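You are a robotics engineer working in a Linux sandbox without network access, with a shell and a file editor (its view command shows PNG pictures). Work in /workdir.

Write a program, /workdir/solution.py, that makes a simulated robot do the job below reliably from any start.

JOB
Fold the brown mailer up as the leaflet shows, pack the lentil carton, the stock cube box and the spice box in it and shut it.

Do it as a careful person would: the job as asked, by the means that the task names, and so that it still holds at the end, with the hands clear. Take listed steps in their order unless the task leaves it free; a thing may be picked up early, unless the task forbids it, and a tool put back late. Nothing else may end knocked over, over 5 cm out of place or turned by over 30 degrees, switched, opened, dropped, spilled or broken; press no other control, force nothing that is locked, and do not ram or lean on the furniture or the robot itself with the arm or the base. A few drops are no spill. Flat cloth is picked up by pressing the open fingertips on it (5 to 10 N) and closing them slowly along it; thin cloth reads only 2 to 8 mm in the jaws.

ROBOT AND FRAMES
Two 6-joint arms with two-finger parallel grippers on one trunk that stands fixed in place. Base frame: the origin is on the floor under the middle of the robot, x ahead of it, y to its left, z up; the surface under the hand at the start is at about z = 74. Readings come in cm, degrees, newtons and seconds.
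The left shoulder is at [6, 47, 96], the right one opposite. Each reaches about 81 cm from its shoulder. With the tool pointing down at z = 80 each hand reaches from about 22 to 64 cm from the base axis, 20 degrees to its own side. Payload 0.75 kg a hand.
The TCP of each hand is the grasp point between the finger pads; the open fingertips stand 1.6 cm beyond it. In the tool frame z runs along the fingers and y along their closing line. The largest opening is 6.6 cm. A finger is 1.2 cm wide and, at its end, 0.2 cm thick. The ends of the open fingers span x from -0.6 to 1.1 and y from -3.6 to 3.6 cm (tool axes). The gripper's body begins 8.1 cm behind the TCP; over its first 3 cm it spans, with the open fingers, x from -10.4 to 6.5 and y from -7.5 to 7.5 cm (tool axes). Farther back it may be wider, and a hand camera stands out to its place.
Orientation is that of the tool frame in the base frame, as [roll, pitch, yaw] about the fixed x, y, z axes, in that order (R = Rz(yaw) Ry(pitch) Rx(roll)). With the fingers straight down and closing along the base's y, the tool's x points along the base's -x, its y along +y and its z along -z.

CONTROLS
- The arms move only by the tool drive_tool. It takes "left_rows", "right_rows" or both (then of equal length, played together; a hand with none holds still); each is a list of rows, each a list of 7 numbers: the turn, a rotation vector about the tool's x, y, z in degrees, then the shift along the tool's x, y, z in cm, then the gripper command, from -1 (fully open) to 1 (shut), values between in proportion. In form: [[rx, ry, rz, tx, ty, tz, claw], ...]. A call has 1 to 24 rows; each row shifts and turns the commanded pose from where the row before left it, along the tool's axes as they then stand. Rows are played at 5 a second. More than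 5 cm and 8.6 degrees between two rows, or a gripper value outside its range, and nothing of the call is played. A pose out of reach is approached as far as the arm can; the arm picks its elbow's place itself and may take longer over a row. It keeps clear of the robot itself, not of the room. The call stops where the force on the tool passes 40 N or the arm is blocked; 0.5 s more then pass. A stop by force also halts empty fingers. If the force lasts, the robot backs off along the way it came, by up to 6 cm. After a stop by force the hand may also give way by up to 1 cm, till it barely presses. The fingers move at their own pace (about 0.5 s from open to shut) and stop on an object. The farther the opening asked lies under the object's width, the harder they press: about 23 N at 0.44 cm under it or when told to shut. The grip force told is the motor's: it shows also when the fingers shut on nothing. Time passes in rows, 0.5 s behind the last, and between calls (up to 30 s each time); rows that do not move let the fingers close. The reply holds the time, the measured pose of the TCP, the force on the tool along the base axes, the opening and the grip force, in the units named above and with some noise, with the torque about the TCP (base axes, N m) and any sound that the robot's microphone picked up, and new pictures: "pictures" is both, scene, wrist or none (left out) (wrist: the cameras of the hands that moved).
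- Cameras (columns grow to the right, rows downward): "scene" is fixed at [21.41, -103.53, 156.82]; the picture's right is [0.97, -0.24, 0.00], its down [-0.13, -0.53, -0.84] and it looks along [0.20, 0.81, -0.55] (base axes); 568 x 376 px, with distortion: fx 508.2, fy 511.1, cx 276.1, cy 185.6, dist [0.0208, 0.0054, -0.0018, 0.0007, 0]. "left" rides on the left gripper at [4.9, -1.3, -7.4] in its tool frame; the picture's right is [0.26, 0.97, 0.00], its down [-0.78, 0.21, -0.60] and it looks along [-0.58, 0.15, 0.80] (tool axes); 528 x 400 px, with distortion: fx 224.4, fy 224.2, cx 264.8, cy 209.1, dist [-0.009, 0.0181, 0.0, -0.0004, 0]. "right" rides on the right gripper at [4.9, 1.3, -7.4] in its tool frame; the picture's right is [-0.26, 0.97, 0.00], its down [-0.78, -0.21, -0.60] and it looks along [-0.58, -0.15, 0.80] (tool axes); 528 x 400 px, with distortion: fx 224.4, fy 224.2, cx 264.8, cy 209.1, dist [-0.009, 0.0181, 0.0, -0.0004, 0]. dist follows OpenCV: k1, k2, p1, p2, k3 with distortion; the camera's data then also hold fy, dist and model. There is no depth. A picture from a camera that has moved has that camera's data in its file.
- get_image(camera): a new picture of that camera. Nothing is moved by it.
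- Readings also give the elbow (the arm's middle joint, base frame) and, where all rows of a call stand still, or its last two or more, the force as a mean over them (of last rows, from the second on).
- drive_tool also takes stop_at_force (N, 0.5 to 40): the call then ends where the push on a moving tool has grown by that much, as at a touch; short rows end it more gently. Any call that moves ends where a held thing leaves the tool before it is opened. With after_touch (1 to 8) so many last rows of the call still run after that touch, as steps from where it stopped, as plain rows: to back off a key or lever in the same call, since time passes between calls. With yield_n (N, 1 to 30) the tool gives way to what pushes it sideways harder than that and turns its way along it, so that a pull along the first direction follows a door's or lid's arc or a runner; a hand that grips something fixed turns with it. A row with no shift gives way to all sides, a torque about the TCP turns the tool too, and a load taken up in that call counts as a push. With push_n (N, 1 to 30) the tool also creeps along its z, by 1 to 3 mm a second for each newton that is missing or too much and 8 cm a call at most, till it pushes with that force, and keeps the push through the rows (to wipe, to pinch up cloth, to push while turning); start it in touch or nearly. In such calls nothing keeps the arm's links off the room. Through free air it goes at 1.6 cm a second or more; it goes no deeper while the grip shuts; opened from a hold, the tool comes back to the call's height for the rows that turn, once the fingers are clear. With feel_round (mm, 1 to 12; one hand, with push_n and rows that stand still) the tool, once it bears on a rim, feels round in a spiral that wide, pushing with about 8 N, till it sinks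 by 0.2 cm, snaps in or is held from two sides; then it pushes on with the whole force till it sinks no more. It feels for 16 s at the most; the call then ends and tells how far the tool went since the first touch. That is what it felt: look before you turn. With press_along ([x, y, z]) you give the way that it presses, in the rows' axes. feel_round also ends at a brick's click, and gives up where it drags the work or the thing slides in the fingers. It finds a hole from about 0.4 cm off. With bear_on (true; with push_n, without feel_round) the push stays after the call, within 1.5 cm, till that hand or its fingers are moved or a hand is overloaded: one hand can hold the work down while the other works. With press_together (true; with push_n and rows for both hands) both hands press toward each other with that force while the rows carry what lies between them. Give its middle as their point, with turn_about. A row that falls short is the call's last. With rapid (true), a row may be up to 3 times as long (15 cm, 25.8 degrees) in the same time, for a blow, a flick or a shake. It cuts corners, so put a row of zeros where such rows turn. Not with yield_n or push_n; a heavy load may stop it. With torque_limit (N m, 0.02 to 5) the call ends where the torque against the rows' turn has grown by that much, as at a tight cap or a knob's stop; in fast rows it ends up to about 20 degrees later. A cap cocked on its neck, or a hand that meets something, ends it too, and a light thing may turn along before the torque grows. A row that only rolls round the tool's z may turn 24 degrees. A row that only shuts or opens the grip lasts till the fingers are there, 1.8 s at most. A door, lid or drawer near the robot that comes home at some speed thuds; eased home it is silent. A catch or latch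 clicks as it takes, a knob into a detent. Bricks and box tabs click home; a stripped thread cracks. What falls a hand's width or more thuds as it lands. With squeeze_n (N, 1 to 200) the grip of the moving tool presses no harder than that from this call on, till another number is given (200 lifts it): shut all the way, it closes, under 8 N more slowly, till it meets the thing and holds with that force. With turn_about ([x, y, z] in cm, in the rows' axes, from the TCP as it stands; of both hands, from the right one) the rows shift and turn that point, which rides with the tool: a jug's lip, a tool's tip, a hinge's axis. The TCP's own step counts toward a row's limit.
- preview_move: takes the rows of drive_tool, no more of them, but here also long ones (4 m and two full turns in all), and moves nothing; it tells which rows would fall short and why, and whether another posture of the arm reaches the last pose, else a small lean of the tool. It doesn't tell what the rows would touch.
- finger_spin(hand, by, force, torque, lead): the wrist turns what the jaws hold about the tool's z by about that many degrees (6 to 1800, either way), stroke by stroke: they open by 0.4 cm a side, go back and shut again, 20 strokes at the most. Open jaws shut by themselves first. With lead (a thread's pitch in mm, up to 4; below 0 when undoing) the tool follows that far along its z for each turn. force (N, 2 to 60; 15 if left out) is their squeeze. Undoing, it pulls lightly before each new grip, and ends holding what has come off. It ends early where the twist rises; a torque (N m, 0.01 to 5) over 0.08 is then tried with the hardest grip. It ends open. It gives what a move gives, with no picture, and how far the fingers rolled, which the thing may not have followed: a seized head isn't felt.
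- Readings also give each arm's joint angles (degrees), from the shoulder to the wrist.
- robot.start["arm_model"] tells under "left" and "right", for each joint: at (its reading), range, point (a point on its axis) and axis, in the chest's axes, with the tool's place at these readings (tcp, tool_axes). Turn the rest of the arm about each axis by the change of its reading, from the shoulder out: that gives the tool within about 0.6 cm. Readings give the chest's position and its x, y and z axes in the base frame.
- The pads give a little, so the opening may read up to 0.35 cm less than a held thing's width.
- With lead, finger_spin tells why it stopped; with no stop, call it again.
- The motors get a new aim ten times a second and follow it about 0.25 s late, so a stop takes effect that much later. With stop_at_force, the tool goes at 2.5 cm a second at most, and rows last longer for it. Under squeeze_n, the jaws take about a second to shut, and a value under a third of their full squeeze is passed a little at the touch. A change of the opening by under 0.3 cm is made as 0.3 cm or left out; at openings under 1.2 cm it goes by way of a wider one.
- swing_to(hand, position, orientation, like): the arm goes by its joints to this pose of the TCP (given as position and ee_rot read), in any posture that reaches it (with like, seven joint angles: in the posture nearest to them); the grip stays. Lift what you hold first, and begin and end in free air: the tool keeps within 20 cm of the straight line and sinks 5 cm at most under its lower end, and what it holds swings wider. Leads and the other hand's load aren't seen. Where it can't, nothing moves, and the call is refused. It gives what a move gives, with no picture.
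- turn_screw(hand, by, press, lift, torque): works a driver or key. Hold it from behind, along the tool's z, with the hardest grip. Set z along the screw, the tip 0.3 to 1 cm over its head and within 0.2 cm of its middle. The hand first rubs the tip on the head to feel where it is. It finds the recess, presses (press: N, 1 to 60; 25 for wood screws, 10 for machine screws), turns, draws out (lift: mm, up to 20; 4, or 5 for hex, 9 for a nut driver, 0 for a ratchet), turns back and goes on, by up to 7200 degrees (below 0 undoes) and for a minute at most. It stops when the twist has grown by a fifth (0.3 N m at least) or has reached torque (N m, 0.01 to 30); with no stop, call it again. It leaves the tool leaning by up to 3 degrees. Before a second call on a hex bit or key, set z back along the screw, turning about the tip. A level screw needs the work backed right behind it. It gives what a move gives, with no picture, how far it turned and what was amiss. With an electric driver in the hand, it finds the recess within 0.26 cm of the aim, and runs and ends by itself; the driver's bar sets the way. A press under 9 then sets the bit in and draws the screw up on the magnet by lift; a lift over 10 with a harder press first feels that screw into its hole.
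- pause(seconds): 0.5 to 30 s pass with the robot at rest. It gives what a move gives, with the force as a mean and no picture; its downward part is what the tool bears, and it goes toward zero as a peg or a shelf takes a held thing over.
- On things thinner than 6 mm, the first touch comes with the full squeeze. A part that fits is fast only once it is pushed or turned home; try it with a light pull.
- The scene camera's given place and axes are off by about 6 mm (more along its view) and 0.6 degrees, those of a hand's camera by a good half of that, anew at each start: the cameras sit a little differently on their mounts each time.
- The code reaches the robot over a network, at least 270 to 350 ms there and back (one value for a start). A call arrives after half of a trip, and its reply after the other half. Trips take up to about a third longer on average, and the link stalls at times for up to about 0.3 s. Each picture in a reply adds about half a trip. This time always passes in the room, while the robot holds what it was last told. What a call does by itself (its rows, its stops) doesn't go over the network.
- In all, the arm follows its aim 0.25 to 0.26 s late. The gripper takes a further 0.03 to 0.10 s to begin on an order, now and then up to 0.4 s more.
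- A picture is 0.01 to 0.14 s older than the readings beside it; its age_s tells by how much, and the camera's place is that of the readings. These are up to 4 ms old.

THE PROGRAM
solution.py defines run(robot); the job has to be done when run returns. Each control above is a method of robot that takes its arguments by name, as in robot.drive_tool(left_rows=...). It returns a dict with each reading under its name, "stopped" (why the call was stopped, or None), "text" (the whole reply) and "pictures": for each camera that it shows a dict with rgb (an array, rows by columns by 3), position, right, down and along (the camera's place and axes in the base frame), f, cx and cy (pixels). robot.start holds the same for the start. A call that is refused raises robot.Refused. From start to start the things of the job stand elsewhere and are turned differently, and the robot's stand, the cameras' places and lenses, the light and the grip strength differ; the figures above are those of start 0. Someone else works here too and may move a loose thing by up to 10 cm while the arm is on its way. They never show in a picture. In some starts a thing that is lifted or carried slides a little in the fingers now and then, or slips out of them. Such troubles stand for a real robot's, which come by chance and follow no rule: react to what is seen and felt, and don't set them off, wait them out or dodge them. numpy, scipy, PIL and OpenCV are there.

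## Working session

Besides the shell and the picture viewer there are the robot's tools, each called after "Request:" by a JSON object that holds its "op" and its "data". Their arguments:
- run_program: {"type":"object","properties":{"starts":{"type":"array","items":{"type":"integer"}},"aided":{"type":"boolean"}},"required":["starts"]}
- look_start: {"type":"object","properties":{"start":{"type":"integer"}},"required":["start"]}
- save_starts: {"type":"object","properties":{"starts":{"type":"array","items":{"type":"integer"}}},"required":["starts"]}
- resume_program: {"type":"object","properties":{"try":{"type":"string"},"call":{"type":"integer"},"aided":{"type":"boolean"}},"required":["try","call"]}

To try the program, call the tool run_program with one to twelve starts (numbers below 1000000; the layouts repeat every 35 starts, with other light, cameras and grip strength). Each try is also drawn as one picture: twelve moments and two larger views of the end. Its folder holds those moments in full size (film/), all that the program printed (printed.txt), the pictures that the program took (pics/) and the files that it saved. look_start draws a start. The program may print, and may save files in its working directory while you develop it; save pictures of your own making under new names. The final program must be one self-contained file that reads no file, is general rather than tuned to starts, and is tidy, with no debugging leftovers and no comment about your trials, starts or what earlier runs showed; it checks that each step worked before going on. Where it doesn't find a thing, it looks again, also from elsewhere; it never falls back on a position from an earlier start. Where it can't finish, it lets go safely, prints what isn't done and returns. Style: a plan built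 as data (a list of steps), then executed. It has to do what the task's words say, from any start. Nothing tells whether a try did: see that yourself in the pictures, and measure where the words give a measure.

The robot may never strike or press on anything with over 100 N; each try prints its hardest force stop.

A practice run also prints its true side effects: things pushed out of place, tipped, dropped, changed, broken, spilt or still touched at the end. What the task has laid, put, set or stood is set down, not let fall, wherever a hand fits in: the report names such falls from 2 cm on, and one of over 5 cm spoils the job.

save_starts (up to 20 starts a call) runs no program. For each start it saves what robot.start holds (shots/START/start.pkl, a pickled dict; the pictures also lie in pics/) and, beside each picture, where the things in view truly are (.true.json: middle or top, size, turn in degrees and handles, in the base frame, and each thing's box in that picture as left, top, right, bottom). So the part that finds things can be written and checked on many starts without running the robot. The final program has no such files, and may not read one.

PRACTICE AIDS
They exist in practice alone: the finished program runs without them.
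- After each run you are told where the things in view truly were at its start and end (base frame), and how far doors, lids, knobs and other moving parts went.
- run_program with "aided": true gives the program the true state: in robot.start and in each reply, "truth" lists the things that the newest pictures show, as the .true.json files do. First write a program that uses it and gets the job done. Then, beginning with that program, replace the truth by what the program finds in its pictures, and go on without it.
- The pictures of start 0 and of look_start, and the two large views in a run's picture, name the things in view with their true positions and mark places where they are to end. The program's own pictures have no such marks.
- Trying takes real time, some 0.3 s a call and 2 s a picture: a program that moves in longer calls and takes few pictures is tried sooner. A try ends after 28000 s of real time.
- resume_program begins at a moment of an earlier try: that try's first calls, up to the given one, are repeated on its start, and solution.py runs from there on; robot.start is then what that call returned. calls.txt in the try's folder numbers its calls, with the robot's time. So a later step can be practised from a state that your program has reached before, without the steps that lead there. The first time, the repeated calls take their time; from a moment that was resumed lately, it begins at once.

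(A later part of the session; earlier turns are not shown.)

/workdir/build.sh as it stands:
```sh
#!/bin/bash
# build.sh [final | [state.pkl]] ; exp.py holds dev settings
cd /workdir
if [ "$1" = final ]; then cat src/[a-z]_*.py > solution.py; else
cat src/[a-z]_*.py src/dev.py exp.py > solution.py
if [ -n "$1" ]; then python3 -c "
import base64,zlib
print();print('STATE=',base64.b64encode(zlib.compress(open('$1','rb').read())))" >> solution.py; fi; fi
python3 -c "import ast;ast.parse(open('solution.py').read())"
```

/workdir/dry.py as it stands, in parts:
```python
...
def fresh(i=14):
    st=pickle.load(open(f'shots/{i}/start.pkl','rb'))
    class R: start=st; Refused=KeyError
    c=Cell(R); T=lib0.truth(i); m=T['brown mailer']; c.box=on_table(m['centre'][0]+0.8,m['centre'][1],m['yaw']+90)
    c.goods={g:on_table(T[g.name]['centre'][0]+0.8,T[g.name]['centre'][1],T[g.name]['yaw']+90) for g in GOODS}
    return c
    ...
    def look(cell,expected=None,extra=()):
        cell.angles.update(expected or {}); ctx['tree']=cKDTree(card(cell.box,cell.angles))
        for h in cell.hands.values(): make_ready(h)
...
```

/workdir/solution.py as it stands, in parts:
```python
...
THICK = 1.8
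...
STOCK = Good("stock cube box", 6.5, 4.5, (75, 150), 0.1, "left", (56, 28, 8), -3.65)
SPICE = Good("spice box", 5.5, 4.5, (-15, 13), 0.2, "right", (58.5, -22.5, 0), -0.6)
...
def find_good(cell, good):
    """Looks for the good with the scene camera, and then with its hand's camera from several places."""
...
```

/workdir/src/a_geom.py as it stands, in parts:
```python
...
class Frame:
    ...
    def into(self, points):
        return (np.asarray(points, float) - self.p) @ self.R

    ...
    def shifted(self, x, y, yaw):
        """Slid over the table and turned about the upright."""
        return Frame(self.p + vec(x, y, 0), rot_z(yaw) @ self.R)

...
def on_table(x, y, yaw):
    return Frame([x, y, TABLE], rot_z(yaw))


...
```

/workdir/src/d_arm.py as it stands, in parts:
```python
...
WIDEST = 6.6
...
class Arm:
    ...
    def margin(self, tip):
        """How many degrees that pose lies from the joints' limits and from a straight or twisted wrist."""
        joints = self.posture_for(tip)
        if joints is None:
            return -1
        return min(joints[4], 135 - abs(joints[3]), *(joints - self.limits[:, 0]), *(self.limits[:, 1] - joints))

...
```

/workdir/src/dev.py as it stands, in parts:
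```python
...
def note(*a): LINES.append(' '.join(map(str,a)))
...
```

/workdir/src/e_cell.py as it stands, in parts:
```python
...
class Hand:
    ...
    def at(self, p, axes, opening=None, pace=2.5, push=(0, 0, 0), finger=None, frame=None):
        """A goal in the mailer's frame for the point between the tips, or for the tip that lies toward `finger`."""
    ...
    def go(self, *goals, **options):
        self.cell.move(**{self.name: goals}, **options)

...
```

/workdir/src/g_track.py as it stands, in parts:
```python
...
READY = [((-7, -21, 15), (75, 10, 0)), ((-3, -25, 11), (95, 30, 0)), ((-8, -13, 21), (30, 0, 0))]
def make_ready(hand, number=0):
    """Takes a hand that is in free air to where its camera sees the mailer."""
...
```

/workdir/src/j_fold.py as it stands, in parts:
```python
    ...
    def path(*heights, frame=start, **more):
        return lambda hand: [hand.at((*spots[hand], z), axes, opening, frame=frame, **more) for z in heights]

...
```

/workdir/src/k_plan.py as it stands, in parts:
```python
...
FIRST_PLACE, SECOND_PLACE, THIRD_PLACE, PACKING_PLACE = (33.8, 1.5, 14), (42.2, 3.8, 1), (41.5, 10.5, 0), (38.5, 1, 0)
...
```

```bash
cd /workdir && sed -n '/^TRACE={/,$p' runs/095_start0/solution.py | cut -c1-250
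```

```text
TRACE={'tuck_flap','shut_lid'}
_show=show
def show(cell,tag,cams=()): _show(cell,tag,('scene',*[c for c in cams if c!='scene' and tag=='fail']))
def drag_good(cell,good,x1,y1):
    hand=cell.hands[good.hand]; x,y,_=hand.mirror@cell.box.into(find_good(cell,good).p)
    def on(x,y,h,pace=2.5,push=0): return hand.at((x,y,THICK+h),(75,np.clip(44+y,2,30),-20),0,pace,-push*Z)
    make_ready(hand); hand.go(on(x,y,5),on(x,y,1.5),settle=0.2); hand.go(on(x,y,0,0.3),on(x,y,0,push=4),*([on(x1,y,0,0.8,4)] if x1<8 and y1>-20 else []),on(x1,y1,0,0.8,4))
    hand.go(on(x1,y1,0),on(x1,y1,1.5,0.5),on(x1,y1-1,5),hand.at(*READY[0],WIDEST)); show(cell,'dragged')
def stale(cell,place):
    true=cell.box; slide_box(cell,place); look(cell); cell.box=true
_cp=checkpoint
def checkpoint(cell,n):
    x,y,z=cell.robot.start['right_position']; P=np.array(POS); k=np.linalg.norm(P-(x,y,z),axis=1).argmin()
    if n==0: note('scenario',k)
    if n==20: TRACE.add('draw_clear'); TRACE.discard('shut_lid')
    if k==0 and n==20: drag_good(cell,LENTILS,7,-42); drag_good(cell,STOCK,14,-18.5)
    if k==0 and n==23: look(cell); drag_good(cell,SPICE,17,-14.5)
    if k==1 and n==23: look(cell); stale(cell,(35,12,-10))
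    if k==2 and n==20: drag_good(cell,LENTILS,-1,-13.3)
    if k==2 and n==23: look(cell); drag_good(cell,SPICE,1,-13)
    if k==3 and n==20: drag_good(cell,STOCK,10.5,-22); drag_good(cell,LENTILS,3,-37.5)
    if k==3 and n==23: look(cell); drag_good(cell,SPICE,12.5,-19.4)
    if k==4 and n==21: look(cell); stale(cell,(41,-6,8))
    if k==5 and n==23: look(cell); drag_good(cell,SPICE,23,-15.5)
    _cp(cell,n)
POS= [[33.71, -10.17, 98.28], [33.74, -10.05, 100.12], [33.61, -10.67, 103.62], [31.57, -15.84, 103.19], [28.26, -5.54, 105.66], [27.06, -10.0, 105.56]]
```

```bash
cd /workdir && cat > exp.py <<'EOF'
TRACE=set()
_show=show
def show(cell,tag,cams=()): _show(cell,tag,('scene',*[c for c in cams if c!='scene' and tag=='fail']))
def drag_good(cell,good,x1,y1):
    hand=cell.hands[good.hand]; x,y,_=hand.mirror@cell.box.into(find_good(cell,good).p)
    def on(x,y,h,pace=2.5,push=0): return hand.at((x,y,THICK+h),(60,np.clip(50+y,2,38),-20),0,pace,-push*Z)
    make_ready(hand); hand.go(on(x,y,5),on(x,y,1.5),settle=0.2); hand.go(on(x,y,0,0.3),on(x,y,0,push=4),on(x1,y1,0,0.8,4))
    hand.go(on(x1,y1,0),on(x1,y1,1.5,0.5),on(x1-2,y1-3,5),hand.at(*READY[0],WIDEST)); show(cell,'dragged'); look(cell)
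_cp=checkpoint; _put=put_good; _aside=set_aside; OFF={}
def put_good(cell,good,axes,place,*a):
    if good in OFF and len(a)==3: place=place.shifted(0,OFF.pop(good),0); note('  OFFSET')
    _put(cell,good,axes,place,*a)
def checkpoint(cell,n):
    global set_aside
    x,y,z=cell.robot.start['right_position']; P=np.array(POS); k=np.linalg.norm(P-(x,y,z),axis=1).argmin()
    if n==0: note('scenario',k)
    if k==1 and n==23: look(cell); drag_good(cell,SPICE,24.5,-16.5)
    if k==2 and n==23: OFF[SPICE]=3.2
    if k==3 and n==21: OFF[STOCK]=6; OFF[SPICE]=-2.5
    if k==4 and n==23: look(cell); drag_good(cell,SPICE,24.5,-16.5); set_aside=lambda c,g,ample:_aside(c,g)
    if k==5 and n==23: look(cell); drag_good(cell,SPICE,26,-18)
    _cp(cell,n)
POS= [[33.71, -10.17, 98.28], [33.74, -10.05, 100.12], [33.61, -10.67, 103.62], [31.57, -15.84, 103.19], [28.26, -5.54, 105.66], [27.06, -10.0, 105.56]]
EOF
cat > /tmp/t.py <<'EOF'
import sys; sys.path.insert(0,'/workdir')
from dry import *
cell=fresh(1); cell.box=on_table(*PACKING_PLACE); h=cell.hands['right']
for x,y in ((20,-23.5),(24.5,-16.5),(26,-18)): print([round(float(h.arm.margin(h.at((x,y,THICK+z),(60,np.clip(50+y,2,38),-20)).tip))) for z in (0,5)])
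EOF
python3 /tmp/t.py; ./build.sh
```

```text
[24, 29]
[13, 18]
[10, 15]
```

Request:
{"op": "run_program", "data": {"starts": [0,1,2,3,4,5], "aided": true}}

```text
start 0: the program ran to its end; ended at 1398 s after 665 calls; force stops 0; side effects: none; picture: runs/099_start0/film.png
truly, at the start (base frame, cm): brown mailer middle [33.6, -3.4, 74.1], turned -93.0 degrees; lentil carton middle [42.2, 25.1, 74.9], turned -101.0 degrees; brown mailer inside top [34.0, -3.4, 74.3], turned -93.0 degrees; stock cube box middle [47.4, 14.7, 74.9], turned -113.0 degrees; spice box middle [50.0, -24.7, 74.9], turned -76.0 degrees; brown mailer right outer wall middle [33.0, -16.1, 74.1], turned to -0.0 degrees (shut 90.0, open 0.0); brown mailer right wall top middle [32.8, -19.4, 74.1], turned to 0.0 degrees (shut 90.0, open 0.0); brown mailer right back ear middle [41.7, -15.9, 74.1], turned to 0.0 degrees (shut 90.0, open 0.0); brown mailer back wall middle [42.4, -3.8, 74.1], turned to -0.0 degrees (shut 90.0, open 0.0); brown mailer right front ear middle [24.4, -15.0, 74.1], turned to -0.0 degrees (shut 90.0, open 0.0); brown mailer front wall middle [24.9, -2.9, 74.1], turned to 0.0 degrees (shut 90.0, open 0.0); brown mailer right inner wall middle [32.7, -22.5, 74.1], turned to 0.0 degrees (shut 90.0, open 0.0); brown mailer left wall top middle [34.4, 12.6, 74.1], turned to 0.0 degrees (shut 90.0, open 0.0); brown mailer left outer wall middle [34.3, 9.3, 74.1], turned to -0.0 degrees (shut 90.0, open 0.0); brown mailer left inner wall middle [34.6, 15.8, 74.1], turned to 0.0 degrees (shut 90.0, open 0.0); brown mailer right lid wing middle [50.6, -15.1, 74.1], turned to 0.0 degrees (shut 90.0, open 0.0)
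truly, at the end (base frame, cm): brown mailer left wall top middle [38.4, 11.2, 79.9], turned to 93.1 degrees (shut 90.0, open 0.0); brown mailer right wall top middle [38.7, -7.8, 80.0], turned to 81.4 degrees (shut 90.0, open 0.0); brown mailer left outer wall middle [38.4, 11.6, 77.1], turned to 89.5 degrees (shut 90.0, open 0.0); brown mailer right outer wall middle [38.7, -8.1, 77.1], turned to 89.6 degrees (shut 90.0, open 0.0); brown mailer left lid wing middle [38.4, 10.3, 77.7], turned to 93.9 degrees (shut 90.0, open 0.0); brown mailer left inner wall middle [38.4, 10.9, 77.1], turned to 86.1 degrees (shut 90.0, open 0.0); brown mailer right inner wall middle [38.7, -7.4, 77.2], turned to 97.8 degrees (shut 90.0, open 0.0); brown mailer right lid wing middle [38.6, -6.8, 77.7], turned to 95.5 degrees (shut 90.0, open 0.0); eight-sided hub middle [26.0, -38.5, 77.9], turned -90.0 degrees; brown mailer lid middle [38.6, 1.7, 79.8], turned to 90.1 degrees (shut 90.0, open 0.0); brown mailer tuck flap middle [32.9, 1.7, 77.1], turned to 89.5 degrees (shut 90.0, open 0.0); brown mailer front wall middle [32.6, 1.7, 77.0], turned to 89.1 degrees (shut 90.0, open 0.0); marble foot middle [40.0, -38.5, 76.7], turned -90.0 degrees; brown mailer back wall middle [44.4, 1.8, 77.1], turned to 91.3 degrees (shut 90.0, open 0.0); yoghurt maker cover middle [34.2, 56.0, 79.6], turned 180.0 degrees; square post middle [54.5, -43.0, 75.2], turned -98.0 degrees
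truly, parts that move: brown mailer right outer wall turns from 90 (shut) to 0 (open) degrees: -0 at the start, -0.2 to 90.5 on the way, 89.6 at the end; brown mailer right wall top turns from 90 (shut) to 0 (open) degrees: 0 at the start, -0.2 to 98.1 on the way, 81.4 at the end; brown mailer right back ear turns from 90 (shut) to 0 (open) degrees: 0 at the start, -13.3 to 161.5 on the way, 89.5 at the end; brown mailer back wall turns from 90 (shut) to 0 (open) degrees: -0 at the start, -0 to 148 on the way, 91.3 at the end; brown mailer right front ear turns from 90 (shut) to 0 (open) degrees: -0 at the start, -36.2 to 158.1 on the way, 89.5 at the end; brown mailer front wall turns from 90 (shut) to 0 (open) degrees: 0 at the start, 0 to 148.5 on the way, 89.1 at the end; brown mailer right inner wall turns from 90 (shut) to 0 (open) degrees: 0 at the start, 0 to 109.8 on the way, 97.8 at the end; brown mailer left wall top turns from 90 (shut) to 0 (open) degrees: 0 at the start, -0.1 to 99.2 on the way, 93.1 at the end
done

start 1: the program ran to its end; ended at 1595 s after 852 calls; force stops 1, the hardest at 40 N; side effects: none; picture: runs/099_start1/film.png
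truly, at the start (base frame, cm): brown mailer middle [31.2, -1.5, 74.1], turned -68.0 degrees; lentil carton middle [43.7, 27.7, 74.9], turned -89.0 degrees; brown mailer inside top [31.6, -1.4, 74.3], turned -68.0 degrees; stock cube box middle [53.2, 21.8, 74.9], turned -88.0 degrees; spice box middle [54.1, -15.7, 74.9], turned -126.0 degrees; brown mailer right outer wall middle [36.1, -13.3, 74.1], turned to -0.0 degrees (shut 90.0, open 0.0); brown mailer right wall top middle [37.3, -16.3, 74.1], turned to 0.0 degrees (shut 90.0, open 0.0); brown mailer right front ear middle [27.8, -16.0, 74.1], turned to -0.0 degrees (shut 90.0, open 0.0); brown mailer right inner wall middle [38.5, -19.2, 74.1], turned to 0.0 degrees (shut 90.0, open 0.0); brown mailer right back ear middle [43.8, -9.4, 74.1], turned to 0.0 degrees (shut 90.0, open 0.0); brown mailer left back ear middle [34.6, 13.0, 74.1], turned to 0.0 degrees (shut 90.0, open 0.0); brown mailer left wall top middle [25.1, 13.3, 74.1], turned to 0.0 degrees (shut 90.0, open 0.0); brown mailer left outer wall middle [26.3, 10.3, 74.1], turned to -0.0 degrees (shut 90.0, open 0.0); brown mailer front wall middle [23.1, -4.9, 74.1], turned to 0.0 degrees (shut 90.0, open 0.0); brown mailer left inner wall middle [23.9, 16.2, 74.1], turned to 0.0 degrees (shut 90.0, open 0.0); brown mailer back wall middle [39.3, 1.9, 74.1], turned to -0.0 degrees (shut 90.0, open 0.0)
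truly, at the end (base frame, cm): brown mailer left wall top middle [39.1, 11.1, 80.0], turned to 85.1 degrees (shut 90.0, open 0.0); brown mailer right wall top middle [39.8, -7.9, 80.0], turned to 80.6 degrees (shut 90.0, open 0.0); brown mailer left outer wall middle [39.1, 11.5, 77.1], turned to 89.5 degrees (shut 90.0, open 0.0); brown mailer right outer wall middle [39.8, -8.2, 77.1], turned to 89.6 degrees (shut 90.0, open 0.0); brown mailer left inner wall middle [39.2, 10.7, 77.2], turned to 94.2 degrees (shut 90.0, open 0.0); brown mailer right inner wall middle [39.8, -7.5, 77.2], turned to 98.6 degrees (shut 90.0, open 0.0); brown mailer left lid wing middle [39.2, 10.1, 77.6], turned to 95.3 degrees (shut 90.0, open 0.0); brown mailer right lid wing middle [39.8, -7.0, 77.6], turned to 91.7 degrees (shut 90.0, open 0.0); eight-sided hub middle [26.0, -38.5, 77.9], turned -90.0 degrees; brown mailer lid middle [39.5, 1.6, 79.7], turned to 91.2 degrees (shut 90.0, open 0.0); brown mailer front wall middle [33.5, 1.4, 77.0], turned to 89.3 degrees (shut 90.0, open 0.0); brown mailer tuck flap middle [33.8, 1.4, 76.9], turned to 88.4 degrees (shut 90.0, open 0.0); marble foot middle [40.0, -38.5, 76.7], turned -90.0 degrees; brown mailer back wall middle [45.3, 1.8, 77.1], turned to 91.1 degrees (shut 90.0, open 0.0); yoghurt maker cover middle [34.2, 56.0, 79.6], turned 180.0 degrees; square post middle [54.5, -43.0, 75.2], turned -98.0 degrees
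truly, parts that move: brown mailer right outer wall turns from 90 (shut) to 0 (open) degrees: -0 at the start, -0.2 to 90.5 on the way, 89.6 at the end; brown mailer right wall top turns from 90 (shut) to 0 (open) degrees: 0 at the start, 0 to 98.8 on the way, 80.6 at the end; brown mailer right front ear turns from 90 (shut) to 0 (open) degrees: -0 at the start, -37 to 158.9 on the way, 89.5 at the end; brown mailer right inner wall turns from 90 (shut) to 0 (open) degrees: 0 at the start, 0 to 111.6 on the way, 98.6 at the end; brown mailer right back ear turns from 90 (shut) to 0 (open) degrees: 0 at the start, -17.4 to 161.1 on the way, 89.5 at the end; brown mailer left back ear turns from 90 (shut) to 0 (open) degrees: 0 at the start, -39.2 to 162 on the way, 89.5 at the end; brown mailer left wall top turns from 90 (shut) to 0 (open) degrees: 0 at the start, -0.1 to 98.4 on the way, 85.1 at the end; brown mailer left outer wall turns from 90 (shut) to 0 (open) degrees: -0 at the start, -0.2 to 90.5 on the way, 89.5 at the end
done

start 2: the program ran to its end; ended at 1586 s after 740 calls; force stops 0; side effects: none; picture: runs/099_start2/film.png
truly, at the start (base frame, cm): brown mailer middle [28.7, -0.3, 74.1], turned -72.0 degrees; lentil carton middle [52.8, 27.2, 74.9], turned -98.0 degrees; brown mailer inside top [29.1, -0.2, 74.3], turned -72.0 degrees; stock cube box middle [58.7, 16.9, 74.9], turned -73.0 degrees; spice box middle [57.2, -24.7, 74.9], turned -84.0 degrees; brown mailer left lid wing middle [42.0, 15.4, 74.1], turned to 0.0 degrees (shut 90.0, open 0.0); brown mailer left back ear middle [33.2, 13.9, 74.1], turned to 0.0 degrees (shut 90.0, open 0.0); brown mailer left wall top middle [23.7, 14.9, 74.1],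 turned to 0.0 degrees (shut 90.0, open 0.0); brown mailer left outer wall middle [24.7, 11.9, 74.1], turned to -0.0 degrees (shut 90.0, open 0.0); brown mailer left inner wall middle [22.8, 18.0, 74.1], turned to 0.0 degrees (shut 90.0, open 0.0); brown mailer lid middle [45.3, 5.1, 74.1], turned to -0.0 degrees (shut 90.0, open 0.0); brown mailer back wall middle [37.1, 2.4, 74.1], turned to -0.0 degrees (shut 90.0, open 0.0); brown mailer right outer wall middle [32.6, -12.4, 74.1], turned to -0.0 degrees (shut 90.0, open 0.0); brown mailer right wall top middle [33.6, -15.5, 74.1], turned to 0.0 degrees (shut 90.0, open 0.0); brown mailer right back ear middle [40.6, -9.1, 74.1], turned to 0.0 degrees (shut 90.0, open 0.0); brown mailer right inner wall middle [34.6, -18.5, 74.1], turned to 0.0 degrees (shut 90.0, open 0.0)
truly, at the end (base frame, cm): brown mailer right wall top middle [38.8, -8.4, 80.0], turned to 84.5 degrees (shut 90.0, open 0.0); brown mailer left wall top middle [38.8, 10.7, 80.0], turned to 82.2 degrees (shut 90.0, open 0.0); brown mailer right outer wall middle [38.8, -8.7, 77.1], turned to 89.5 degrees (shut 90.0, open 0.0); brown mailer left outer wall middle [38.8, 11.0, 77.1], turned to 89.6 degrees (shut 90.0, open 0.0); brown mailer right inner wall middle [38.8, -8.0, 77.2], turned to 94.8 degrees (shut 90.0, open 0.0); brown mailer right lid wing middle [38.8, -7.4, 77.6], turned to 95.4 degrees (shut 90.0, open 0.0); brown mailer left inner wall middle [38.8, 10.3, 77.2], turned to 97.0 degrees (shut 90.0, open 0.0); brown mailer left lid wing middle [38.8, 9.7, 77.6], turned to 93.1 degrees (shut 90.0, open 0.0); eight-sided hub middle [26.0, -38.5, 77.9], turned -90.0 degrees; brown mailer lid middle [38.8, 1.1, 79.7], turned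 to 91.0 degrees (shut 90.0, open 0.0); brown mailer front wall middle [32.9, 1.2, 77.0], turned to 89.1 degrees (shut 90.0, open 0.0); brown mailer tuck flap middle [33.2, 1.2, 76.9], turned to 88.6 degrees (shut 90.0, open 0.0); marble foot middle [40.0, -38.5, 76.7], turned -90.0 degrees; brown mailer back wall middle [44.6, 1.1, 77.1], turned to 91.3 degrees (shut 90.0, open 0.0); yoghurt maker cover middle [34.2, 56.0, 79.6], turned 180.0 degrees; square post middle [54.5, -43.0, 75.2], turned -98.0 degrees
truly, parts that move: brown mailer left lid wing turns from 90 (shut) to 0 (open) degrees: 0 at the start, -0.3 to 161.7 on the way, 93.1 at the end; brown mailer left back ear turns from 90 (shut) to 0 (open) degrees: 0 at the start, -38.5 to 163.4 on the way, 89.5 at the end; brown mailer left wall top turns from 90 (shut) to 0 (open) degrees: 0 at the start, -0.1 to 98.6 on the way, 82.2 at the end; brown mailer left outer wall turns from 90 (shut) to 0 (open) degrees: -0 at the start, -0.2 to 90.6 on the way, 89.6 at the end; brown mailer left inner wall turns from 90 (shut) to 0 (open) degrees: 0 at the start, 0 to 109.7 on the way, 97 at the end; brown mailer lid turns from 90 (shut) to 0 (open) degrees: -0 at the start, -5 to 91 on the way, 91 at the end; brown mailer back wall turns from 90 (shut) to 0 (open) degrees: -0 at the start, -0.1 to 148.5 on the way, 91.3 at the end; brown mailer right outer wall turns from 90 (shut) to 0 (open) degrees: -0 at the start, -0.2 to 90.5 on the way, 89.5 at the end
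done

start 3: the program ran to its end; ended at 1466 s after 719 calls; force stops 0; side effects: none; picture: runs/099_start3/film.png
truly, at the start (base frame, cm): brown mailer middle [36.3, -7.9, 74.1], turned -66.0 degrees; lentil carton middle [42.5, 26.2, 74.9], turned -60.0 degrees; brown mailer inside top [36.7, -7.7, 74.3], turned -66.0 degrees; stock cube box middle [46.7, 18.0, 74.9], turned -91.0 degrees; spice box middle [54.0, -23.8, 74.9], turned -83.0 degrees; brown mailer front wall middle [28.3, -11.5, 74.1], turned to 0.0 degrees (shut 90.0, open 0.0); brown mailer right front ear middle [33.4, -22.5, 74.1], turned to -0.0 degrees (shut 90.0, open 0.0); brown mailer left wall top middle [29.7, 6.7, 74.1], turned to 0.0 degrees (shut 90.0, open 0.0); brown mailer left inner wall middle [28.4, 9.6, 74.1], turned to 0.0 degrees (shut 90.0, open 0.0); brown mailer left back ear middle [39.2, 6.7, 74.1], turned to 0.0 degrees (shut 90.0, open 0.0); brown mailer left outer wall middle [31.0, 3.7, 74.1], turned to -0.0 degrees (shut 90.0, open 0.0); brown mailer right outer wall middle [41.6, -19.5, 74.1], turned to -0.0 degrees (shut 90.0, open 0.0); brown mailer right wall top middle [42.9, -22.4, 74.1], turned to 0.0 degrees (shut 90.0, open 0.0); brown mailer right inner wall middle [44.2, -25.3, 74.1], turned to 0.0 degrees (shut 90.0, open 0.0); brown mailer left lid wing middle [47.8, 9.2, 74.1], turned to 0.0 degrees (shut 90.0, open 0.0); brown mailer left front ear middle [23.4, -0.4, 74.1], turned to -0.0 degrees (shut 90.0, open 0.0)
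truly, at the end (base frame, cm): brown mailer right wall top middle [38.4, -8.6, 80.0], turned to 80.4 degrees (shut 90.0, open 0.0); brown mailer left wall top middle [38.9, 10.5, 80.0], turned to 88.1 degrees (shut 90.0, open 0.0); brown mailer right outer wall middle [38.4, -8.9, 77.1], turned to 89.6 degrees (shut 90.0, open 0.0); brown mailer right inner wall middle [38.4, -8.2, 77.2], turned to 98.8 degrees (shut 90.0, open 0.0); brown mailer left outer wall middle [38.9, 10.8, 77.1], turned to 89.5 degrees (shut 90.0, open 0.0); brown mailer right lid wing middle [38.4, -7.5, 77.6], turned to 96.8 degrees (shut 90.0, open 0.0); brown mailer left lid wing middle [38.9, 9.5, 77.6], turned to 92.6 degrees (shut 90.0, open 0.0); brown mailer left inner wall middle [38.9, 10.1, 77.1], turned to 91.2 degrees (shut 90.0, open 0.0); eight-sided hub middle [26.0, -38.5, 77.9], turned -90.0 degrees; brown mailer lid middle [38.7, 0.9, 79.7], turned to 91.0 degrees (shut 90.0, open 0.0); brown mailer front wall middle [32.7, 1.1, 77.0], turned to 89.1 degrees (shut 90.0, open 0.0); brown mailer tuck flap middle [33.0, 1.1, 76.9], turned to 88.6 degrees (shut 90.0, open 0.0); marble foot middle [40.0, -38.5, 76.7], turned -90.0 degrees; brown mailer back wall middle [44.5, 0.8, 77.1], turned to 91.3 degrees (shut 90.0, open 0.0); yoghurt maker cover middle [34.2, 56.0, 79.6], turned 180.0 degrees; square post middle [54.5, -43.0, 75.2], turned -98.0 degrees
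truly, parts that move: brown mailer front wall turns from 90 (shut) to 0 (open) degrees: 0 at the start, 0 to 149.3 on the way, 89.1 at the end; brown mailer right front ear turns from 90 (shut) to 0 (open) degrees: -0 at the start, -36.9 to 157.8 on the way, 89.5 at the end; brown mailer left wall top turns from 90 (shut) to 0 (open) degrees: 0 at the start, 0 to 99 on the way, 88.1 at the end; brown mailer left inner wall turns from 90 (shut) to 0 (open) degrees: 0 at the start, -0.1 to 109.4 on the way, 91.2 at the end; brown mailer left back ear turns from 90 (shut) to 0 (open) degrees: 0 at the start, -39 to 164 on the way, 89.5 at the end; brown mailer left outer wall turns from 90 (shut) to 0 (open) degrees: -0 at the start, -0.2 to 90.6 on the way, 89.5 at the end; brown mailer right outer wall turns from 90 (shut) to 0 (open) degrees: -0 at the start, -0.2 to 90.5 on the way, 89.6 at the end; brown mailer right wall top turns from 90 (shut) to 0 (open) degrees: 0 at the start, -0.1 to 98.5 on the way, 80.4 at the end
done

start 4: the program ran to its end; ended at 1510 s after 729 calls; force stops 0; side effects: none; picture: runs/099_start4/film.png
truly, at the start (base frame, cm): brown mailer middle [32.6, 4.9, 74.1], turned -109.0 degrees; lentil carton middle [48.7, 27.8, 74.9], turned -96.0 degrees; brown mailer inside top [33.0, 4.8, 74.3], turned -109.0 degrees; stock cube box middle [51.7, 17.3, 74.9], turned -76.0 degrees; spice box middle [42.0, -19.0, 74.9], turned -110.0 degrees; brown mailer left inner wall middle [38.9, 23.0, 74.1], turned to 0.0 degrees (shut 90.0, open 0.0); brown mailer left wall top middle [37.9, 20.0, 74.1], turned to 0.0 degrees (shut 90.0, open 0.0); brown mailer left outer wall middle [36.8, 16.9, 74.1], turned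 to -0.0 degrees (shut 90.0, open 0.0); brown mailer left front ear middle [28.4, 19.2, 74.1], turned to -0.0 degrees (shut 90.0, open 0.0); brown mailer left back ear middle [44.8, 13.5, 74.1], turned to 0.0 degrees (shut 90.0, open 0.0); brown mailer front wall middle [24.3, 7.8, 74.1], turned to 0.0 degrees (shut 90.0, open 0.0); brown mailer left lid wing middle [52.8, 9.4, 74.1], turned to 0.0 degrees (shut 90.0, open 0.0); brown mailer right outer wall middle [28.4, -7.1, 74.1], turned to -0.0 degrees (shut 90.0, open 0.0); brown mailer right wall top middle [27.4, -10.2, 74.1], turned to 0.0 degrees (shut 90.0, open 0.0); brown mailer right inner wall middle [26.3, -13.2, 74.1], turned to 0.0 degrees (shut 90.0, open 0.0); brown mailer back wall middle [41.0, 2.0, 74.1], turned to -0.0 degrees (shut 90.0, open 0.0)
truly, at the end (base frame, cm): brown mailer left wall top middle [39.3, 11.3, 80.0], turned to 89.6 degrees (shut 90.0, open 0.0); brown mailer right wall top middle [39.8, -7.7, 80.0], turned to 83.1 degrees (shut 90.0, open 0.0); brown mailer left outer wall middle [39.3, 11.7, 77.1], turned to 89.5 degrees (shut 90.0, open 0.0); brown mailer right outer wall middle [39.8, -8.0, 77.1], turned to 89.6 degrees (shut 90.0, open 0.0); brown mailer left lid wing middle [39.3, 10.4, 77.6], turned to 94.1 degrees (shut 90.0, open 0.0); brown mailer left inner wall middle [39.3, 11.0, 77.1], turned to 89.7 degrees (shut 90.0, open 0.0); brown mailer right inner wall middle [39.7, -7.3, 77.2], turned to 96.2 degrees (shut 90.0, open 0.0); brown mailer right lid wing middle [39.7, -6.7, 77.7], turned to 96.0 degrees (shut 90.0, open 0.0); brown mailer lid middle [39.5, 1.8, 79.8], turned to 90.4 degrees (shut 90.0, open 0.0); eight-sided hub middle [26.0,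 -38.5, 77.9], turned -90.0 degrees; brown mailer tuck flap middle [33.9, 1.7, 77.0], turned to 89.1 degrees (shut 90.0, open 0.0); brown mailer front wall middle [33.6, 1.7, 77.0], turned to 89.1 degrees (shut 90.0, open 0.0); marble foot middle [40.0, -38.5, 76.7], turned -90.0 degrees; brown mailer back wall middle [45.3, 2.0, 77.1], turned to 91.3 degrees (shut 90.0, open 0.0); yoghurt maker cover middle [34.2, 56.0, 79.6], turned 180.0 degrees; square post middle [54.5, -43.0, 75.2], turned -98.0 degrees
truly, parts that move: brown mailer left inner wall turns from 90 (shut) to 0 (open) degrees: 0 at the start, 0 to 109.9 on the way, 89.7 at the end; brown mailer left wall top turns from 90 (shut) to 0 (open) degrees: 0 at the start, 0 to 98.8 on the way, 89.6 at the end; brown mailer left outer wall turns from 90 (shut) to 0 (open) degrees: -0 at the start, -0.2 to 90.6 on the way, 89.5 at the end; brown mailer left front ear turns from 90 (shut) to 0 (open) degrees: -0 at the start, -27.8 to 167 on the way, 89.5 at the end; brown mailer left back ear turns from 90 (shut) to 0 (open) degrees: 0 at the start, -37.4 to 164.1 on the way, 89.5 at the end; brown mailer front wall turns from 90 (shut) to 0 (open) degrees: 0 at the start, 0 to 147.8 on the way, 89.1 at the end; brown mailer left lid wing turns from 90 (shut) to 0 (open) degrees: 0 at the start, 0 to 163.3 on the way, 94.1 at the end; brown mailer right outer wall turns from 90 (shut) to 0 (open) degrees: -0 at the start, -0.2 to 90.5 on the way, 89.6 at the end
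done

start 5: the program ran to its end; ended at 1441 s after 714 calls; force stops 0; side effects: none; picture: runs/099_start5/film.png
truly, at the start (base frame, cm): brown mailer middle [29.2, -2.8, 74.1], turned -75.0 degrees; lentil carton middle [48.7, 30.6, 74.9], turned -96.0 degrees; brown mailer inside top [29.6, -2.7, 74.3], turned -75.0 degrees; stock cube box middle [54.7, 21.3, 74.9], turned -87.0 degrees; spice box middle [54.9, -13.3, 74.9], turned -57.0 degrees; brown mailer left lid wing middle [43.5, 12.1, 74.1], turned to 0.0 degrees (shut 90.0, open 0.0); brown mailer left back ear middle [34.6, 11.1, 74.1], turned to 0.0 degrees (shut 90.0, open 0.0); brown mailer front wall middle [20.7, -5.0, 74.1], turned to 0.0 degrees (shut 90.0, open 0.0); brown mailer right front ear middle [23.9, -16.7, 74.1], turned to -0.0 degrees (shut 90.0, open 0.0); brown mailer right outer wall middle [32.5, -15.2, 74.1], turned to -0.0 degrees (shut 90.0, open 0.0); brown mailer right wall top middle [33.3, -18.3, 74.1], turned to 0.0 degrees (shut 90.0, open 0.0); brown mailer tuck flap middle [54.1, 3.7, 74.1], turned to -0.0 degrees (shut 90.0, open 0.0); brown mailer left inner wall middle [24.4, 15.7, 74.1], turned to 0.0 degrees (shut 90.0, open 0.0); brown mailer lid middle [46.1, 1.6, 74.1], turned to -0.0 degrees (shut 90.0, open 0.0); brown mailer back wall middle [37.8, -0.6, 74.1], turned to -0.0 degrees (shut 90.0, open 0.0); brown mailer left wall top middle [25.2, 12.6, 74.1], turned to 0.0 degrees (shut 90.0, open 0.0)
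truly, at the end (base frame, cm): brown mailer right wall top middle [38.0, -8.9, 80.0], turned to 81.5 degrees (shut 90.0, open 0.0); brown mailer left wall top middle [38.0, 10.1, 80.0], turned to 81.2 degrees (shut 90.0, open 0.0); brown mailer right outer wall middle [38.0, -9.2, 77.1], turned to 89.6 degrees (shut 90.0, open 0.0); brown mailer left outer wall middle [38.0, 10.5, 77.1], turned to 89.6 degrees (shut 90.0, open 0.0); brown mailer right inner wall middle [38.0, -8.5, 77.2], turned to 97.7 degrees (shut 90.0, open 0.0); brown mailer right lid wing middle [38.0, -8.0, 77.6], turned to 93.6 degrees (shut 90.0, open 0.0); brown mailer left inner wall middle [38.0, 9.7, 77.2], turned to 98.0 degrees (shut 90.0, open 0.0); brown mailer left lid wing middle [38.0, 9.2, 77.6], turned to 93.7 degrees (shut 90.0, open 0.0); eight-sided hub middle [26.0, -38.5, 77.9], turned -90.0 degrees; brown mailer lid middle [38.0, 0.6, 79.8], turned to 90.5 degrees (shut 90.0, open 0.0); brown mailer front wall middle [32.1, 0.6, 77.0], turned to 89.2 degrees (shut 90.0, open 0.0); brown mailer tuck flap middle [32.4, 0.6, 77.0], turned to 89.1 degrees (shut 90.0, open 0.0); marble foot middle [40.0, -38.5, 76.7], turned -90.0 degrees; brown mailer back wall middle [43.9, 0.6, 77.1], turned to 91.2 degrees (shut 90.0, open 0.0); yoghurt maker cover middle [34.2, 56.0, 79.6], turned 180.0 degrees; square post middle [54.5, -43.0, 75.2], turned -98.0 degrees
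truly, parts that move: brown mailer left lid wing turns from 90 (shut) to 0 (open) degrees: 0 at the start, 0 to 162.9 on the way, 93.7 at the end; brown mailer left back ear turns from 90 (shut) to 0 (open) degrees: 0 at the start, -38.5 to 161.1 on the way, 89.5 at the end; brown mailer front wall turns from 90 (shut) to 0 (open) degrees: 0 at the start, 0 to 148.9 on the way, 89.2 at the end; brown mailer right front ear turns from 90 (shut) to 0 (open) degrees: -0 at the start, -36.2 to 160.1 on the way, 89.5 at the end; brown mailer right outer wall turns from 90 (shut) to 0 (open) degrees: -0 at the start, -0.2 to 90.5 on the way, 89.6 at the end; brown mailer right wall top turns from 90 (shut) to 0 (open) degrees: 0 at the start, 0 to 98.9 on the way, 81.5 at the end; brown mailer tuck flap turns from 90 (shut) to 0 (open) degrees: -0 at the start, -0.9 to 132.5 on the way, 89.1 at the end; brown mailer left inner wall turns from 90 (shut) to 0 (open) degrees: 0 at the start, 0 to 109.5 on the way, 98 at the end
done
```

```bash
cd /workdir; for r in 0 1 2 3 4 5; do echo == $r; sed -n '/^20 /,/^25 /p' runs/099_start$r/dev.txt | grep -E "inside|^2[0-9] |FAIL|STOP|OFFSET|dragged|look|spice s" | cut -c1-150; done; grep -h -B3 -A3 "STOP.*force" runs/099_start1/dev.txt | cut -c1-200
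```

```text
== 0
20 pack the lentil carton #432
  inside q[1.0] err [-0.2 -0.2] -0.3 le 0.7..5.9
21 pack the stock cube box #459
  inside q[0.98] err [-0.2 -0.2] -0.2 le 0.8..5.9 st -5.8..-1.2
22 make room between them #489
  inside q[0.97] err [-0.2 -0.1] -0.2 le 2.3..7.3 st -8.0..-3.4
23 pack the spice box #511
  spice s [ 58.8 -22.5] 2 s0.73 err [0.1 0.1] 2
  inside q[0.97] err [-0.2 -0.1] -0.2 le 2.9..8.0 st -8.3..-3.8 sp -2.6..1.9
24 make room for the wings #535
  inside q[0.98] err [-0.2 -0.2] -0.2 le 2.2..7.4 st -7.0..-2.3 sp -2.4..2.3
25 crease the tuck flap #573
== 1
20 pack the lentil carton #434
  inside q[0.97] err [-0.  -0.3] -0.3 le 1.0..6.1
21 pack the stock cube box #462
  FAILED: something lies where the stock cube box is to go
  inside q[0.98, 0.98] err [ 0.1 -0.3] -0.4 le 1.1..6.2 st 24.3..29.7
  inside q[0.99] err [-0.  -0.3] -0.3 le 1.0..6.1 st -5.8..-1.3
22 make room between them #529
  inside q[0.97] err [ 0.  -0.2] -0.3 le 2.5..7.5 st -8.4..-3.8
  look [39.2  1.4] 0.1 q[0.8] err [ 0.1 -0. ] 0.1 Lt=90/83 Li=90/96 Rt=90/80 Ri=90/99
  spice s [34.1 -1.6] 17 s-0.04 err [-23.9  20.9] 16
   [dragged] [-0.1  0. ] -0.0 t0 Lt=83 Rt=80 Ri=99 |
  look [39.3  1.4] 0.1 q[0.81] err [ 0.1 -0. ] 0.1 Lt=90/83 Li=90/96 Rt=90/80 Ri=90/99
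23 pack the spice box #576
  spice s [ 64.2 -15.4] -0 s0.74 err [ 0.1 -0.3] -1
  spice s [ 64.4 -15.2] -1 s0.74 err [ 0.3 -0.2] -2
  look [42.9  1.2] 25.7 q[0.82] err [ 0.1 -0. ] 0.0 Lt=90/83 Li=90/96 Rt=90/80 Ri=90/99
  FAILED: the mailer has been pushed out of its place
  inside q[0.97, 0.99] err [-0.  -0.3] -0.2 le 1.3..6.4 st -8.7..-3.7 sp -31.0..-24.6
  look [38.8  0.9] 2.3 q[0.81] err [ 0.1 -0. ] -0.3 Lt=90/83 Li=90/96 Rt=90/80 Ri=90/99
  spice s [ 58.9 -23.1] 23 s-0.02 err [ 0.9 -1. ] 22
  inside q[0.98] err [-0.  -0.2] -0.2 le 1.2..6.4 st -8.9..-3.9 sp -3.6..1.1
24 make room for the wings #658
  inside q[0.99] err [ 0.  -0.3] 0.2 le 1.3..6.4 st -7.9..-3.1 sp -3.0..1.7
  inside q[0.94] err [ 0.1 -0.2] -0.3 le 1.2..6.3 st -6.9..-2.4 sp -2.1..2.4
25 crease the tuck flap #691
== 2
20 pack the lentil carton #480
  inside q[0.98] err [ 0.1 -0.1] 0.2 le 1.2..6.3
21 pack the stock cube box #504
  inside q[0.96] err [ 0.1 -0.1] 0.3 le 1.3..6.3 st -6.0..-1.4
22 make room between them #529
  inside q[0.98] err [ 0.1 -0.1] -0.0 le 2.3..7.3 st -8.1..-3.5
23 pack the spice box #551
  spice s [ 63.  -35.5] -1 s0.00
  OFFSET
  FAILED: something lies where the spice box is to go
  inside q[0.96, 0.99] err [ 0.1 -0.1] 0.2 le 2.5..7.5 st -8.0..-3.5 sp -26.5..-21.9
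  spice s [59.8  9.5] -40 s-0.00
  inside q[0.97] err [ 0.1 -0.1] 0.3 le 2.7..7.7 st -8.4..-3.8 sp -2.8..1.8
24 make room for the wings #613
  inside q[0.99] err [ 0.1 -0.1] 0.3 le 2.1..7.1 st -7.2..-2.7 sp -2.5..2.0
25 crease the tuck flap #647
== 3
20 pack the lentil carton #422
  inside q[0.98] err [ 0.1 -0.2] -0.4 le 1.1..6.1
21 pack the stock cube box #444
  OFFSET
  FAILED: something lies where the stock cube box is to go
  inside q[0.97, 0.98] err [ 0.  -0.3] -0.2 le 1.3..6.3 st 24.7..30.1
  inside q[0.97] err [ 0.  -0.3] -0.2 le 1.1..6.1 st -5.9..-1.4
22 make room between them #513
  inside q[0.99] err [ 0.1 -0.2] -0.0 le 2.2..7.3 st -8.7..-4.0
23 pack the spice box #541
  spice s [ 58.8 -22.5] 3 s0.74 err [ 0.2 -0.4] 3
  OFFSET
  FAILED: something lies where the spice box is to go
  inside q[1.0, 0.95] err [ 0.1 -0.2] -0.2 le 2.4..7.4 st -8.6..-3.9 sp -25.3..-20.7
  spice s [ 58.5 -22.4] 0 s0.73 err [-0.1 -0.2] 1
  inside q[0.96] err [ 0.1 -0.2] -0.1 le 2.5..7.5 st -8.9..-4.3 sp -3.1..1.4
24 make room for the wings #593
  inside q[0.99] err [-0.  -0.2] -0.0 le 2.4..7.6 st -7.7..-3.2 sp -3.0..1.5
  inside q[0.97] err [ 0.1 -0.3] -0.1 le 2.0..7.1 st -7.2..-2.6 sp -2.5..2.0
25 crease the tuck flap #633
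== 4
20 pack the lentil carton #423
  inside q[1.0] err [-0.1 -0.2] -0.3 le 0.9..5.9
21 pack the stock cube box #447
  inside q[0.98] err [-0.1 -0.2] -0.2 le 0.9..5.9 st -5.7..-1.2
22 make room between them #473
  inside q[0.97] err [-0.1 -0.1] -0.3 le 2.4..7.5 st -8.6..-3.9
  look [39.2  1.6] -0.2 q[0.68] err [-0.2 -0.2] -0.4 Rt=90/81 Ri=90/98
  spice s [ 58.6 -22. ] 0 s0.69 err [0.1 0.1] 0
   [dragged] [0.2 0.2] 0.3 t0 Rt=81 Ri=98 |
  look [39.5  1.6] 1.0 q[0.71] err [ 0.2 -0.1] 0.9 Rt=90/81 Ri=90/98
23 pack the spice box #512
  spice s [ 63.6 -15.6] -1 s0.69 err [ 0.  -0.1] -1
  spice s [ 63.6 -15.6] -1 s0.69 err [ 0.  -0.1] -1
  look [38.7  4.2] 4.9 q[0.72] err [ 0.  -0.1] 1.1 Rt=90/81 Ri=90/98
  FAILED: the mailer has been pushed out of its place
  inside q[0.99, 0.98] err [-0.  -0.2] 0.4 le 2.0..7.1 st -8.2..-3.6 sp -30.4..-25.5
  spice s [ 58.4 -22.1] -3 s0.68 err [ 0.  -0.1] 0
  inside q[0.95] err [-0.  -0.2] -0.0 le 2.6..7.6 st -8.8..-4.1 sp -3.2..1.4
24 make room for the wings #575
  inside q[0.96] err [-0.1 -0.3] 0.0 le 1.9..7.1 st -8.6..-3.9 sp -3.1..1.5
  inside q[0.99] err [-0.  -0.3] -0.3 le 1.9..7.0 st -8.4..-3.7 sp -3.2..1.5
  inside q[0.97] err [-0.1 -0.2] -0.1 le 2.1..7.1 st -7.1..-2.5 sp -2.6..2.0
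25 crease the tuck flap #637
== 5
20 pack the lentil carton #420
  inside q[0.96] err [ 0.1 -0.1] 0.2 le 1.1..6.2
21 pack the stock cube box #440
  inside q[0.93] err [ 0.  -0.1] 0.2 le 1.1..6.2 st -5.8..-1.3
22 make room between them #461
  inside q[0.97] err [ 0.  -0.1] 0.1 le 2.3..7.4 st -7.8..-3.3
  look [39.1  1.2] 1.1 q[0.71] err [-0.2 -0.2] 0.4 Lt=90/80 Li=90/99 Rt=90/81 Ri=90/98
  spice s [ 58.5 -22.2] 1 s0.63 err [-0.1  0.2] 0
   [dragged] [0.2 0.2] -0.4 t0 Lt=80 Li=99 Rt=81 Ri=98 |
  look [39.5  1.2] 0.6 q[0.66] err [ 0.2 -0.2] -0.1 Lt=90/80 Li=90/99 Rt=90/81 Ri=90/98
23 pack the spice box #506
  spice s [ 65.8 -16.3] -5 s0.66 err [0.2 0.1] 2
  spice s [ 65.8 -16.3] -6 s0.65 err [0.2 0.1] 1
  look [40.3  1.9] 11.8 q[0.68] err [-0.1 -0.2] 0.1 Lt=90/80 Li=90/99 Rt=90/81 Ri=90/98
  FAILED: the mailer has been pushed out of its place
  inside q[0.97, 0.96] err [ 0.  -0.1] -0.2 le 2.4..7.5 st -7.8..-3.2 sp -30.4..-24.9
  spice s [ 58.4 -22.5] 1 s0.64 err [0. 0.] 2
  inside q[0.96] err [ 0.  -0.1] -0.2 le 2.7..8.1 st -8.6..-3.9 sp -2.6..1.9
24 make room for the wings #564
  inside q[0.97] err [-0.  -0.1] 0.0 le 1.8..7.1 st -7.6..-2.9 sp -2.8..1.8
  inside q[0.94] err [-0.1 -0.2] 0.1 le 1.9..7.1 st -7.1..-2.6 sp -2.5..2.0
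25 crease the tuck flap #610
  look [39.   1.1] 1.9 q[0.73] err [ 0.1 -0. ] -0.2 Lt=90/85 Lw=100/95 Rt=90/80 Ri=90/99
27 fold the right wing in #732
  try
    # 742 STOP stopped in row 1 (left hand): the force on the tool passed its ['fold_wing:1788']
  FAILED: stopped in row 1 (left hand): the force on the tool passed its limit at 40 N (the readings are from 
   [fail] [-0.1  0.1] -0.0 t0 Lt=85 Li=94 Lw=95 Rt=80 Ri=99 | l [-0.4  0.5  2.4] e[0. 0. 0.] w0.03 F[0. 0. 1.] r [  2.1 -22.1  15. ] e[0. 0. 0.] w0.0 F[-1.  0. -0.]
    refused swing_to it found no way there; nothing moved
```

```bash
cd /workdir && awk -F'[# ]' '$2>=462 && $2<=500' runs/099_start1/moves.txt | grep -E "take_good|put_good|pack" | cut -c1-110; awk -F'[# ]' '$2>=732 && $2<=760' runs/099_start1/moves.txt | cut -c1-150; sed -n '/^27 /,/^28 /p' runs/099_start1/dev.txt | cut -c1-170; grep -n "def fold_wing" -A34 src/j_fold.py; grep -h "STOP.*force" runs/0[7-9]*/dev.txt | sed -E 's/.*\((left|right) hand\).*\[.(\w+):.*/\1 \2/' | sort | uniq -c
```

```text
#465 take_good:1207 l [15.  26.5  7.4] e[-0.1  0.1 -0. ] r0 w6.56 F[-7.  3.  2.]
#467 take_good:1207 l [15.7 26.9  3. ] e[-0.2  0.  -0.1] r0 w6.56 F[-7.  3.  3.]
#470 take_good:1213 l [16.  26.9  2.6] e[0.  0.1 0. ] r0 w5.85 F[-8.  3.  1.]
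#472 take_good:1214 l [16.6 26.9  0.6] e[ 0.1 -0.  -0.1] r0 w5.85 F[-7.  4.  2.]
#473 take_good:1215 l [16.6 26.9  0.6] e[ 0.1  0.  -0.1] r0 w4.45 F[-5.  2.  3.]
#475 pack:1391 l [-0.4 -3.6  9.2] e[-0.2  0.1 -0.1] r1 w4.42 F[-6. 12. -0.]
#481 put_good:1230 l [ 0.4 -3.6  3.1] e[-0.   0.1 -0.1] r0 w4.42 F[-1.  1.  1.]
#482 put_good:1231 l [ 0.4 -3.9  1.9] e[ 0.  -0.2  1. ] r1 w4.45 F[-7. 13. 15.]
#484 put_good:1233 l [16.5 27.   3.5] e[-0.   0.1  0. ] r0 w4.42 F[-9.  5.  1.]
#487 put_good:1230 l [16.4 26.9  2.9] e[-0.1 -0.  -0. ] r0 w4.42 F[ 8. -3. -4.]
#488 put_good:1231 l [16.7 26.9  1.4] e[0.2 0.  0.8] r1 w4.45 F[-9.  4. 14.]
#489 put_good:1236 l [16.6 26.9  0.7] e[0.1 0.  0.1] r0 w5.75 F[ 1. -0.  3.]
#490 put_good:1238 l [16.5 26.9  9.7] e[-0.1 -0.1  0.1] r0 w5.75 F[ 1.  1. -6.]
#739 fold_wing:1784 l [-0.1  0.3  3.6] e[ 0.2 -0.4  0.8] r1 w0.0 F[ 4. -7. 18.]
#740 fold_wing:1785 l [-0.  -0.   3.5] e[ 0.3 -0.7  1.2] r2 w0.0 F[-1. -1. 26.]
#742 fold_wing:1788 r [  2.1 -22.1  15. ] e[0. 0. 0.] r0 w0.0 F[-1.  0. -0.]
#746 <lambda>:2001 l [-0.5  0.4  2.5] e[-0.2 -0.1  0. ] r1 w6.56 F[-3.  4.  1.]
#747 <lambda>:2002 l [-2.7  0.4  9.1] e[-0.  -0.1 -0.4] r1 w6.56 F[  6. -11.  -3.]
#748 <lambda>:2003 l [-2.6  4.4 13.1] e[ 0.  -0.2 -0.3] r0 w6.56 F[ 4. -9. -2.]
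#750 make_ready:1083 r [ -7.6 -20.7  15.1] e[0.1 0.  0.1] r0 w6.6 F[ 5.  5. -2.]
#758 <lambda>:2001 l [-2.7  4.5 13.2] e[-0.  -0.  -0.3] r0 w6.56 F[ 4. -9. -2.]
#759 <lambda>:2002 l [-5.   4.6 20.1] e[-0.   0.  -0.4] r1 w6.56 F[ 0. -1. -4.]
#760 <lambda>:2003 l [-4.8  8.5 20.3] e[ 0.2 -0.1 -0.3] r0 w6.56 F[  4. -10.   0.]
27 fold the right wing in #732
  try
    # 742 STOP stopped in row 1 (left hand): the force on the tool passed its ['fold_wing:1788']
  FAILED: stopped in row 1 (left hand): the force on the tool passed its limit at 40 N (the readings are from 
   [fail] [-0.1  0.1] -0.0 t0 Lt=85 Li=94 Lw=95 Rt=80 Ri=99 | l [-0.4  0.5  2.4] e[0. 0. 0.] w0.03 F[0. 0. 1.] r [  2.1 -22.1  15. ] e[0. 0. 0.] w0.0 F[-1.  0. -0.]
    refused swing_to it found no way there; nothing moved
    refused swing_to it found no way there; nothing moved
    refused swing_to it found no way there; nothing moved
    refused swing_to it found no way there; nothing moved
  FAILED: it found no way there; nothing moved
   [fail] [0.  0.4] -0.0 t0 Lt=85 Li=94 Lw=95 Rt=80 Ri=99 | l [-2.7  4.5 13.1] e[-0.  -0.1 -0.3] w6.56 F[ 4. -9. -3.] r [ -7.6 -20.7  15.1] e[0.1 0.  0.1] w6.6 F[ 5.  5. 
  try
  look [39.3  1.4] 1.7 q[0.74] err [ 0.2 -0.1] -0.2 Rt=90/80 Ri=90/99 Rw=96/92
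28 set the box straight #780
315:def fold_wing(cell, name):
316-    """Sweeps a wing of the lid in, while the other hand holds the box down by the goods in it."""
317-    hand, holder, top = cell.hands[name], cell.hands[name].other, 165
318-
319-    def behind(angle, gap=0.3, out=3.4, load=1.0, pace=2.5):
320-        force = load * np.interp(angle, (60, 120), (17, 12)) / out
321-        wing = panel_frames({"back": 90, "lid": 1.83 * force * cosd(angle), "right wing": angle})["right wing"]
322-        axes = (np.interp(angle, (0, 90, 140, 170), (105, 88, 72, 62)), 54, 0)
323-        return hand.at(wing.out((16.1, -8.72 - out, -gap)), axes, 0, pace, force * wing.R[:, 2])
324-
325-    def on_goods(z, **more):
326-        return holder.at((-0.3, -0.7, z), (0, 19, 180), **more)
327-
328-    way = [holder.at((-7, -14, 13), (30, 25, 180), 0), holder.at((-4, -2, 9), PACKING), on_goods(4)]
329-    holder.swing(way[0])
330-    holder.go(*way, on_goods(2.8), settle=0.15)
331-    holder.go(on_goods(2.25, pace=0.3), on_goods(2.25, push=-22 * Z))
332-    first = min(30, cell.angles.get(name + " wing", 0))
333-    hand.swing(hand.at((2, -22, 15), (100, 54, 0)))
334-    hand.go(hand.at((4, -21, 13), (100, 54, 0), 0), behind(0, 2.2, 7.4, 0), behind(0, 2, load=0),
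335-            behind(first, load=0, pace=1), *[behind(angle, pace=0.6) for angle in np.linspace(first + 10, top, 10)])
336-    let_set(cell, 3)
337-    if hand.shortfall < 1.4:
338-        cell.felt.add(name + " wing")
339-    hand.go(*[behind(angle, load=max(0, (angle - 95) / (top - 95)), pace=1.5) for angle in np.linspace(top, 80, 5)],
340-            behind(70, 1.5, load=0), hand.at((0, -18, 12), (90, 45, 0)), hand.at((-3, -22, 14), (90, 30, 0)))
341-    lift_off(holder, *reversed(way), holder.at((-8, -19, 15), (30, 25, 180)))
342-
343-
344-LID_Y, LID_LEAN = -1.0, 58  # where across the lid the fingers work, and how they lean there
345-
346-
347-def tuck_flap(hand, lid, rest):
348-    """Pinches the flap toward the lid and brings the lid down till the flap's edge is inside the front wall.
349-
      1     # 540 STOP stopped in row 2 (left hand): the force on the tool passed its ['<lambda>:1968']
      1 left fold_wing
      8 left lift_edge
      1 left press_home
      3 left roll_side
      1 right lift_edge
      1 right test
```

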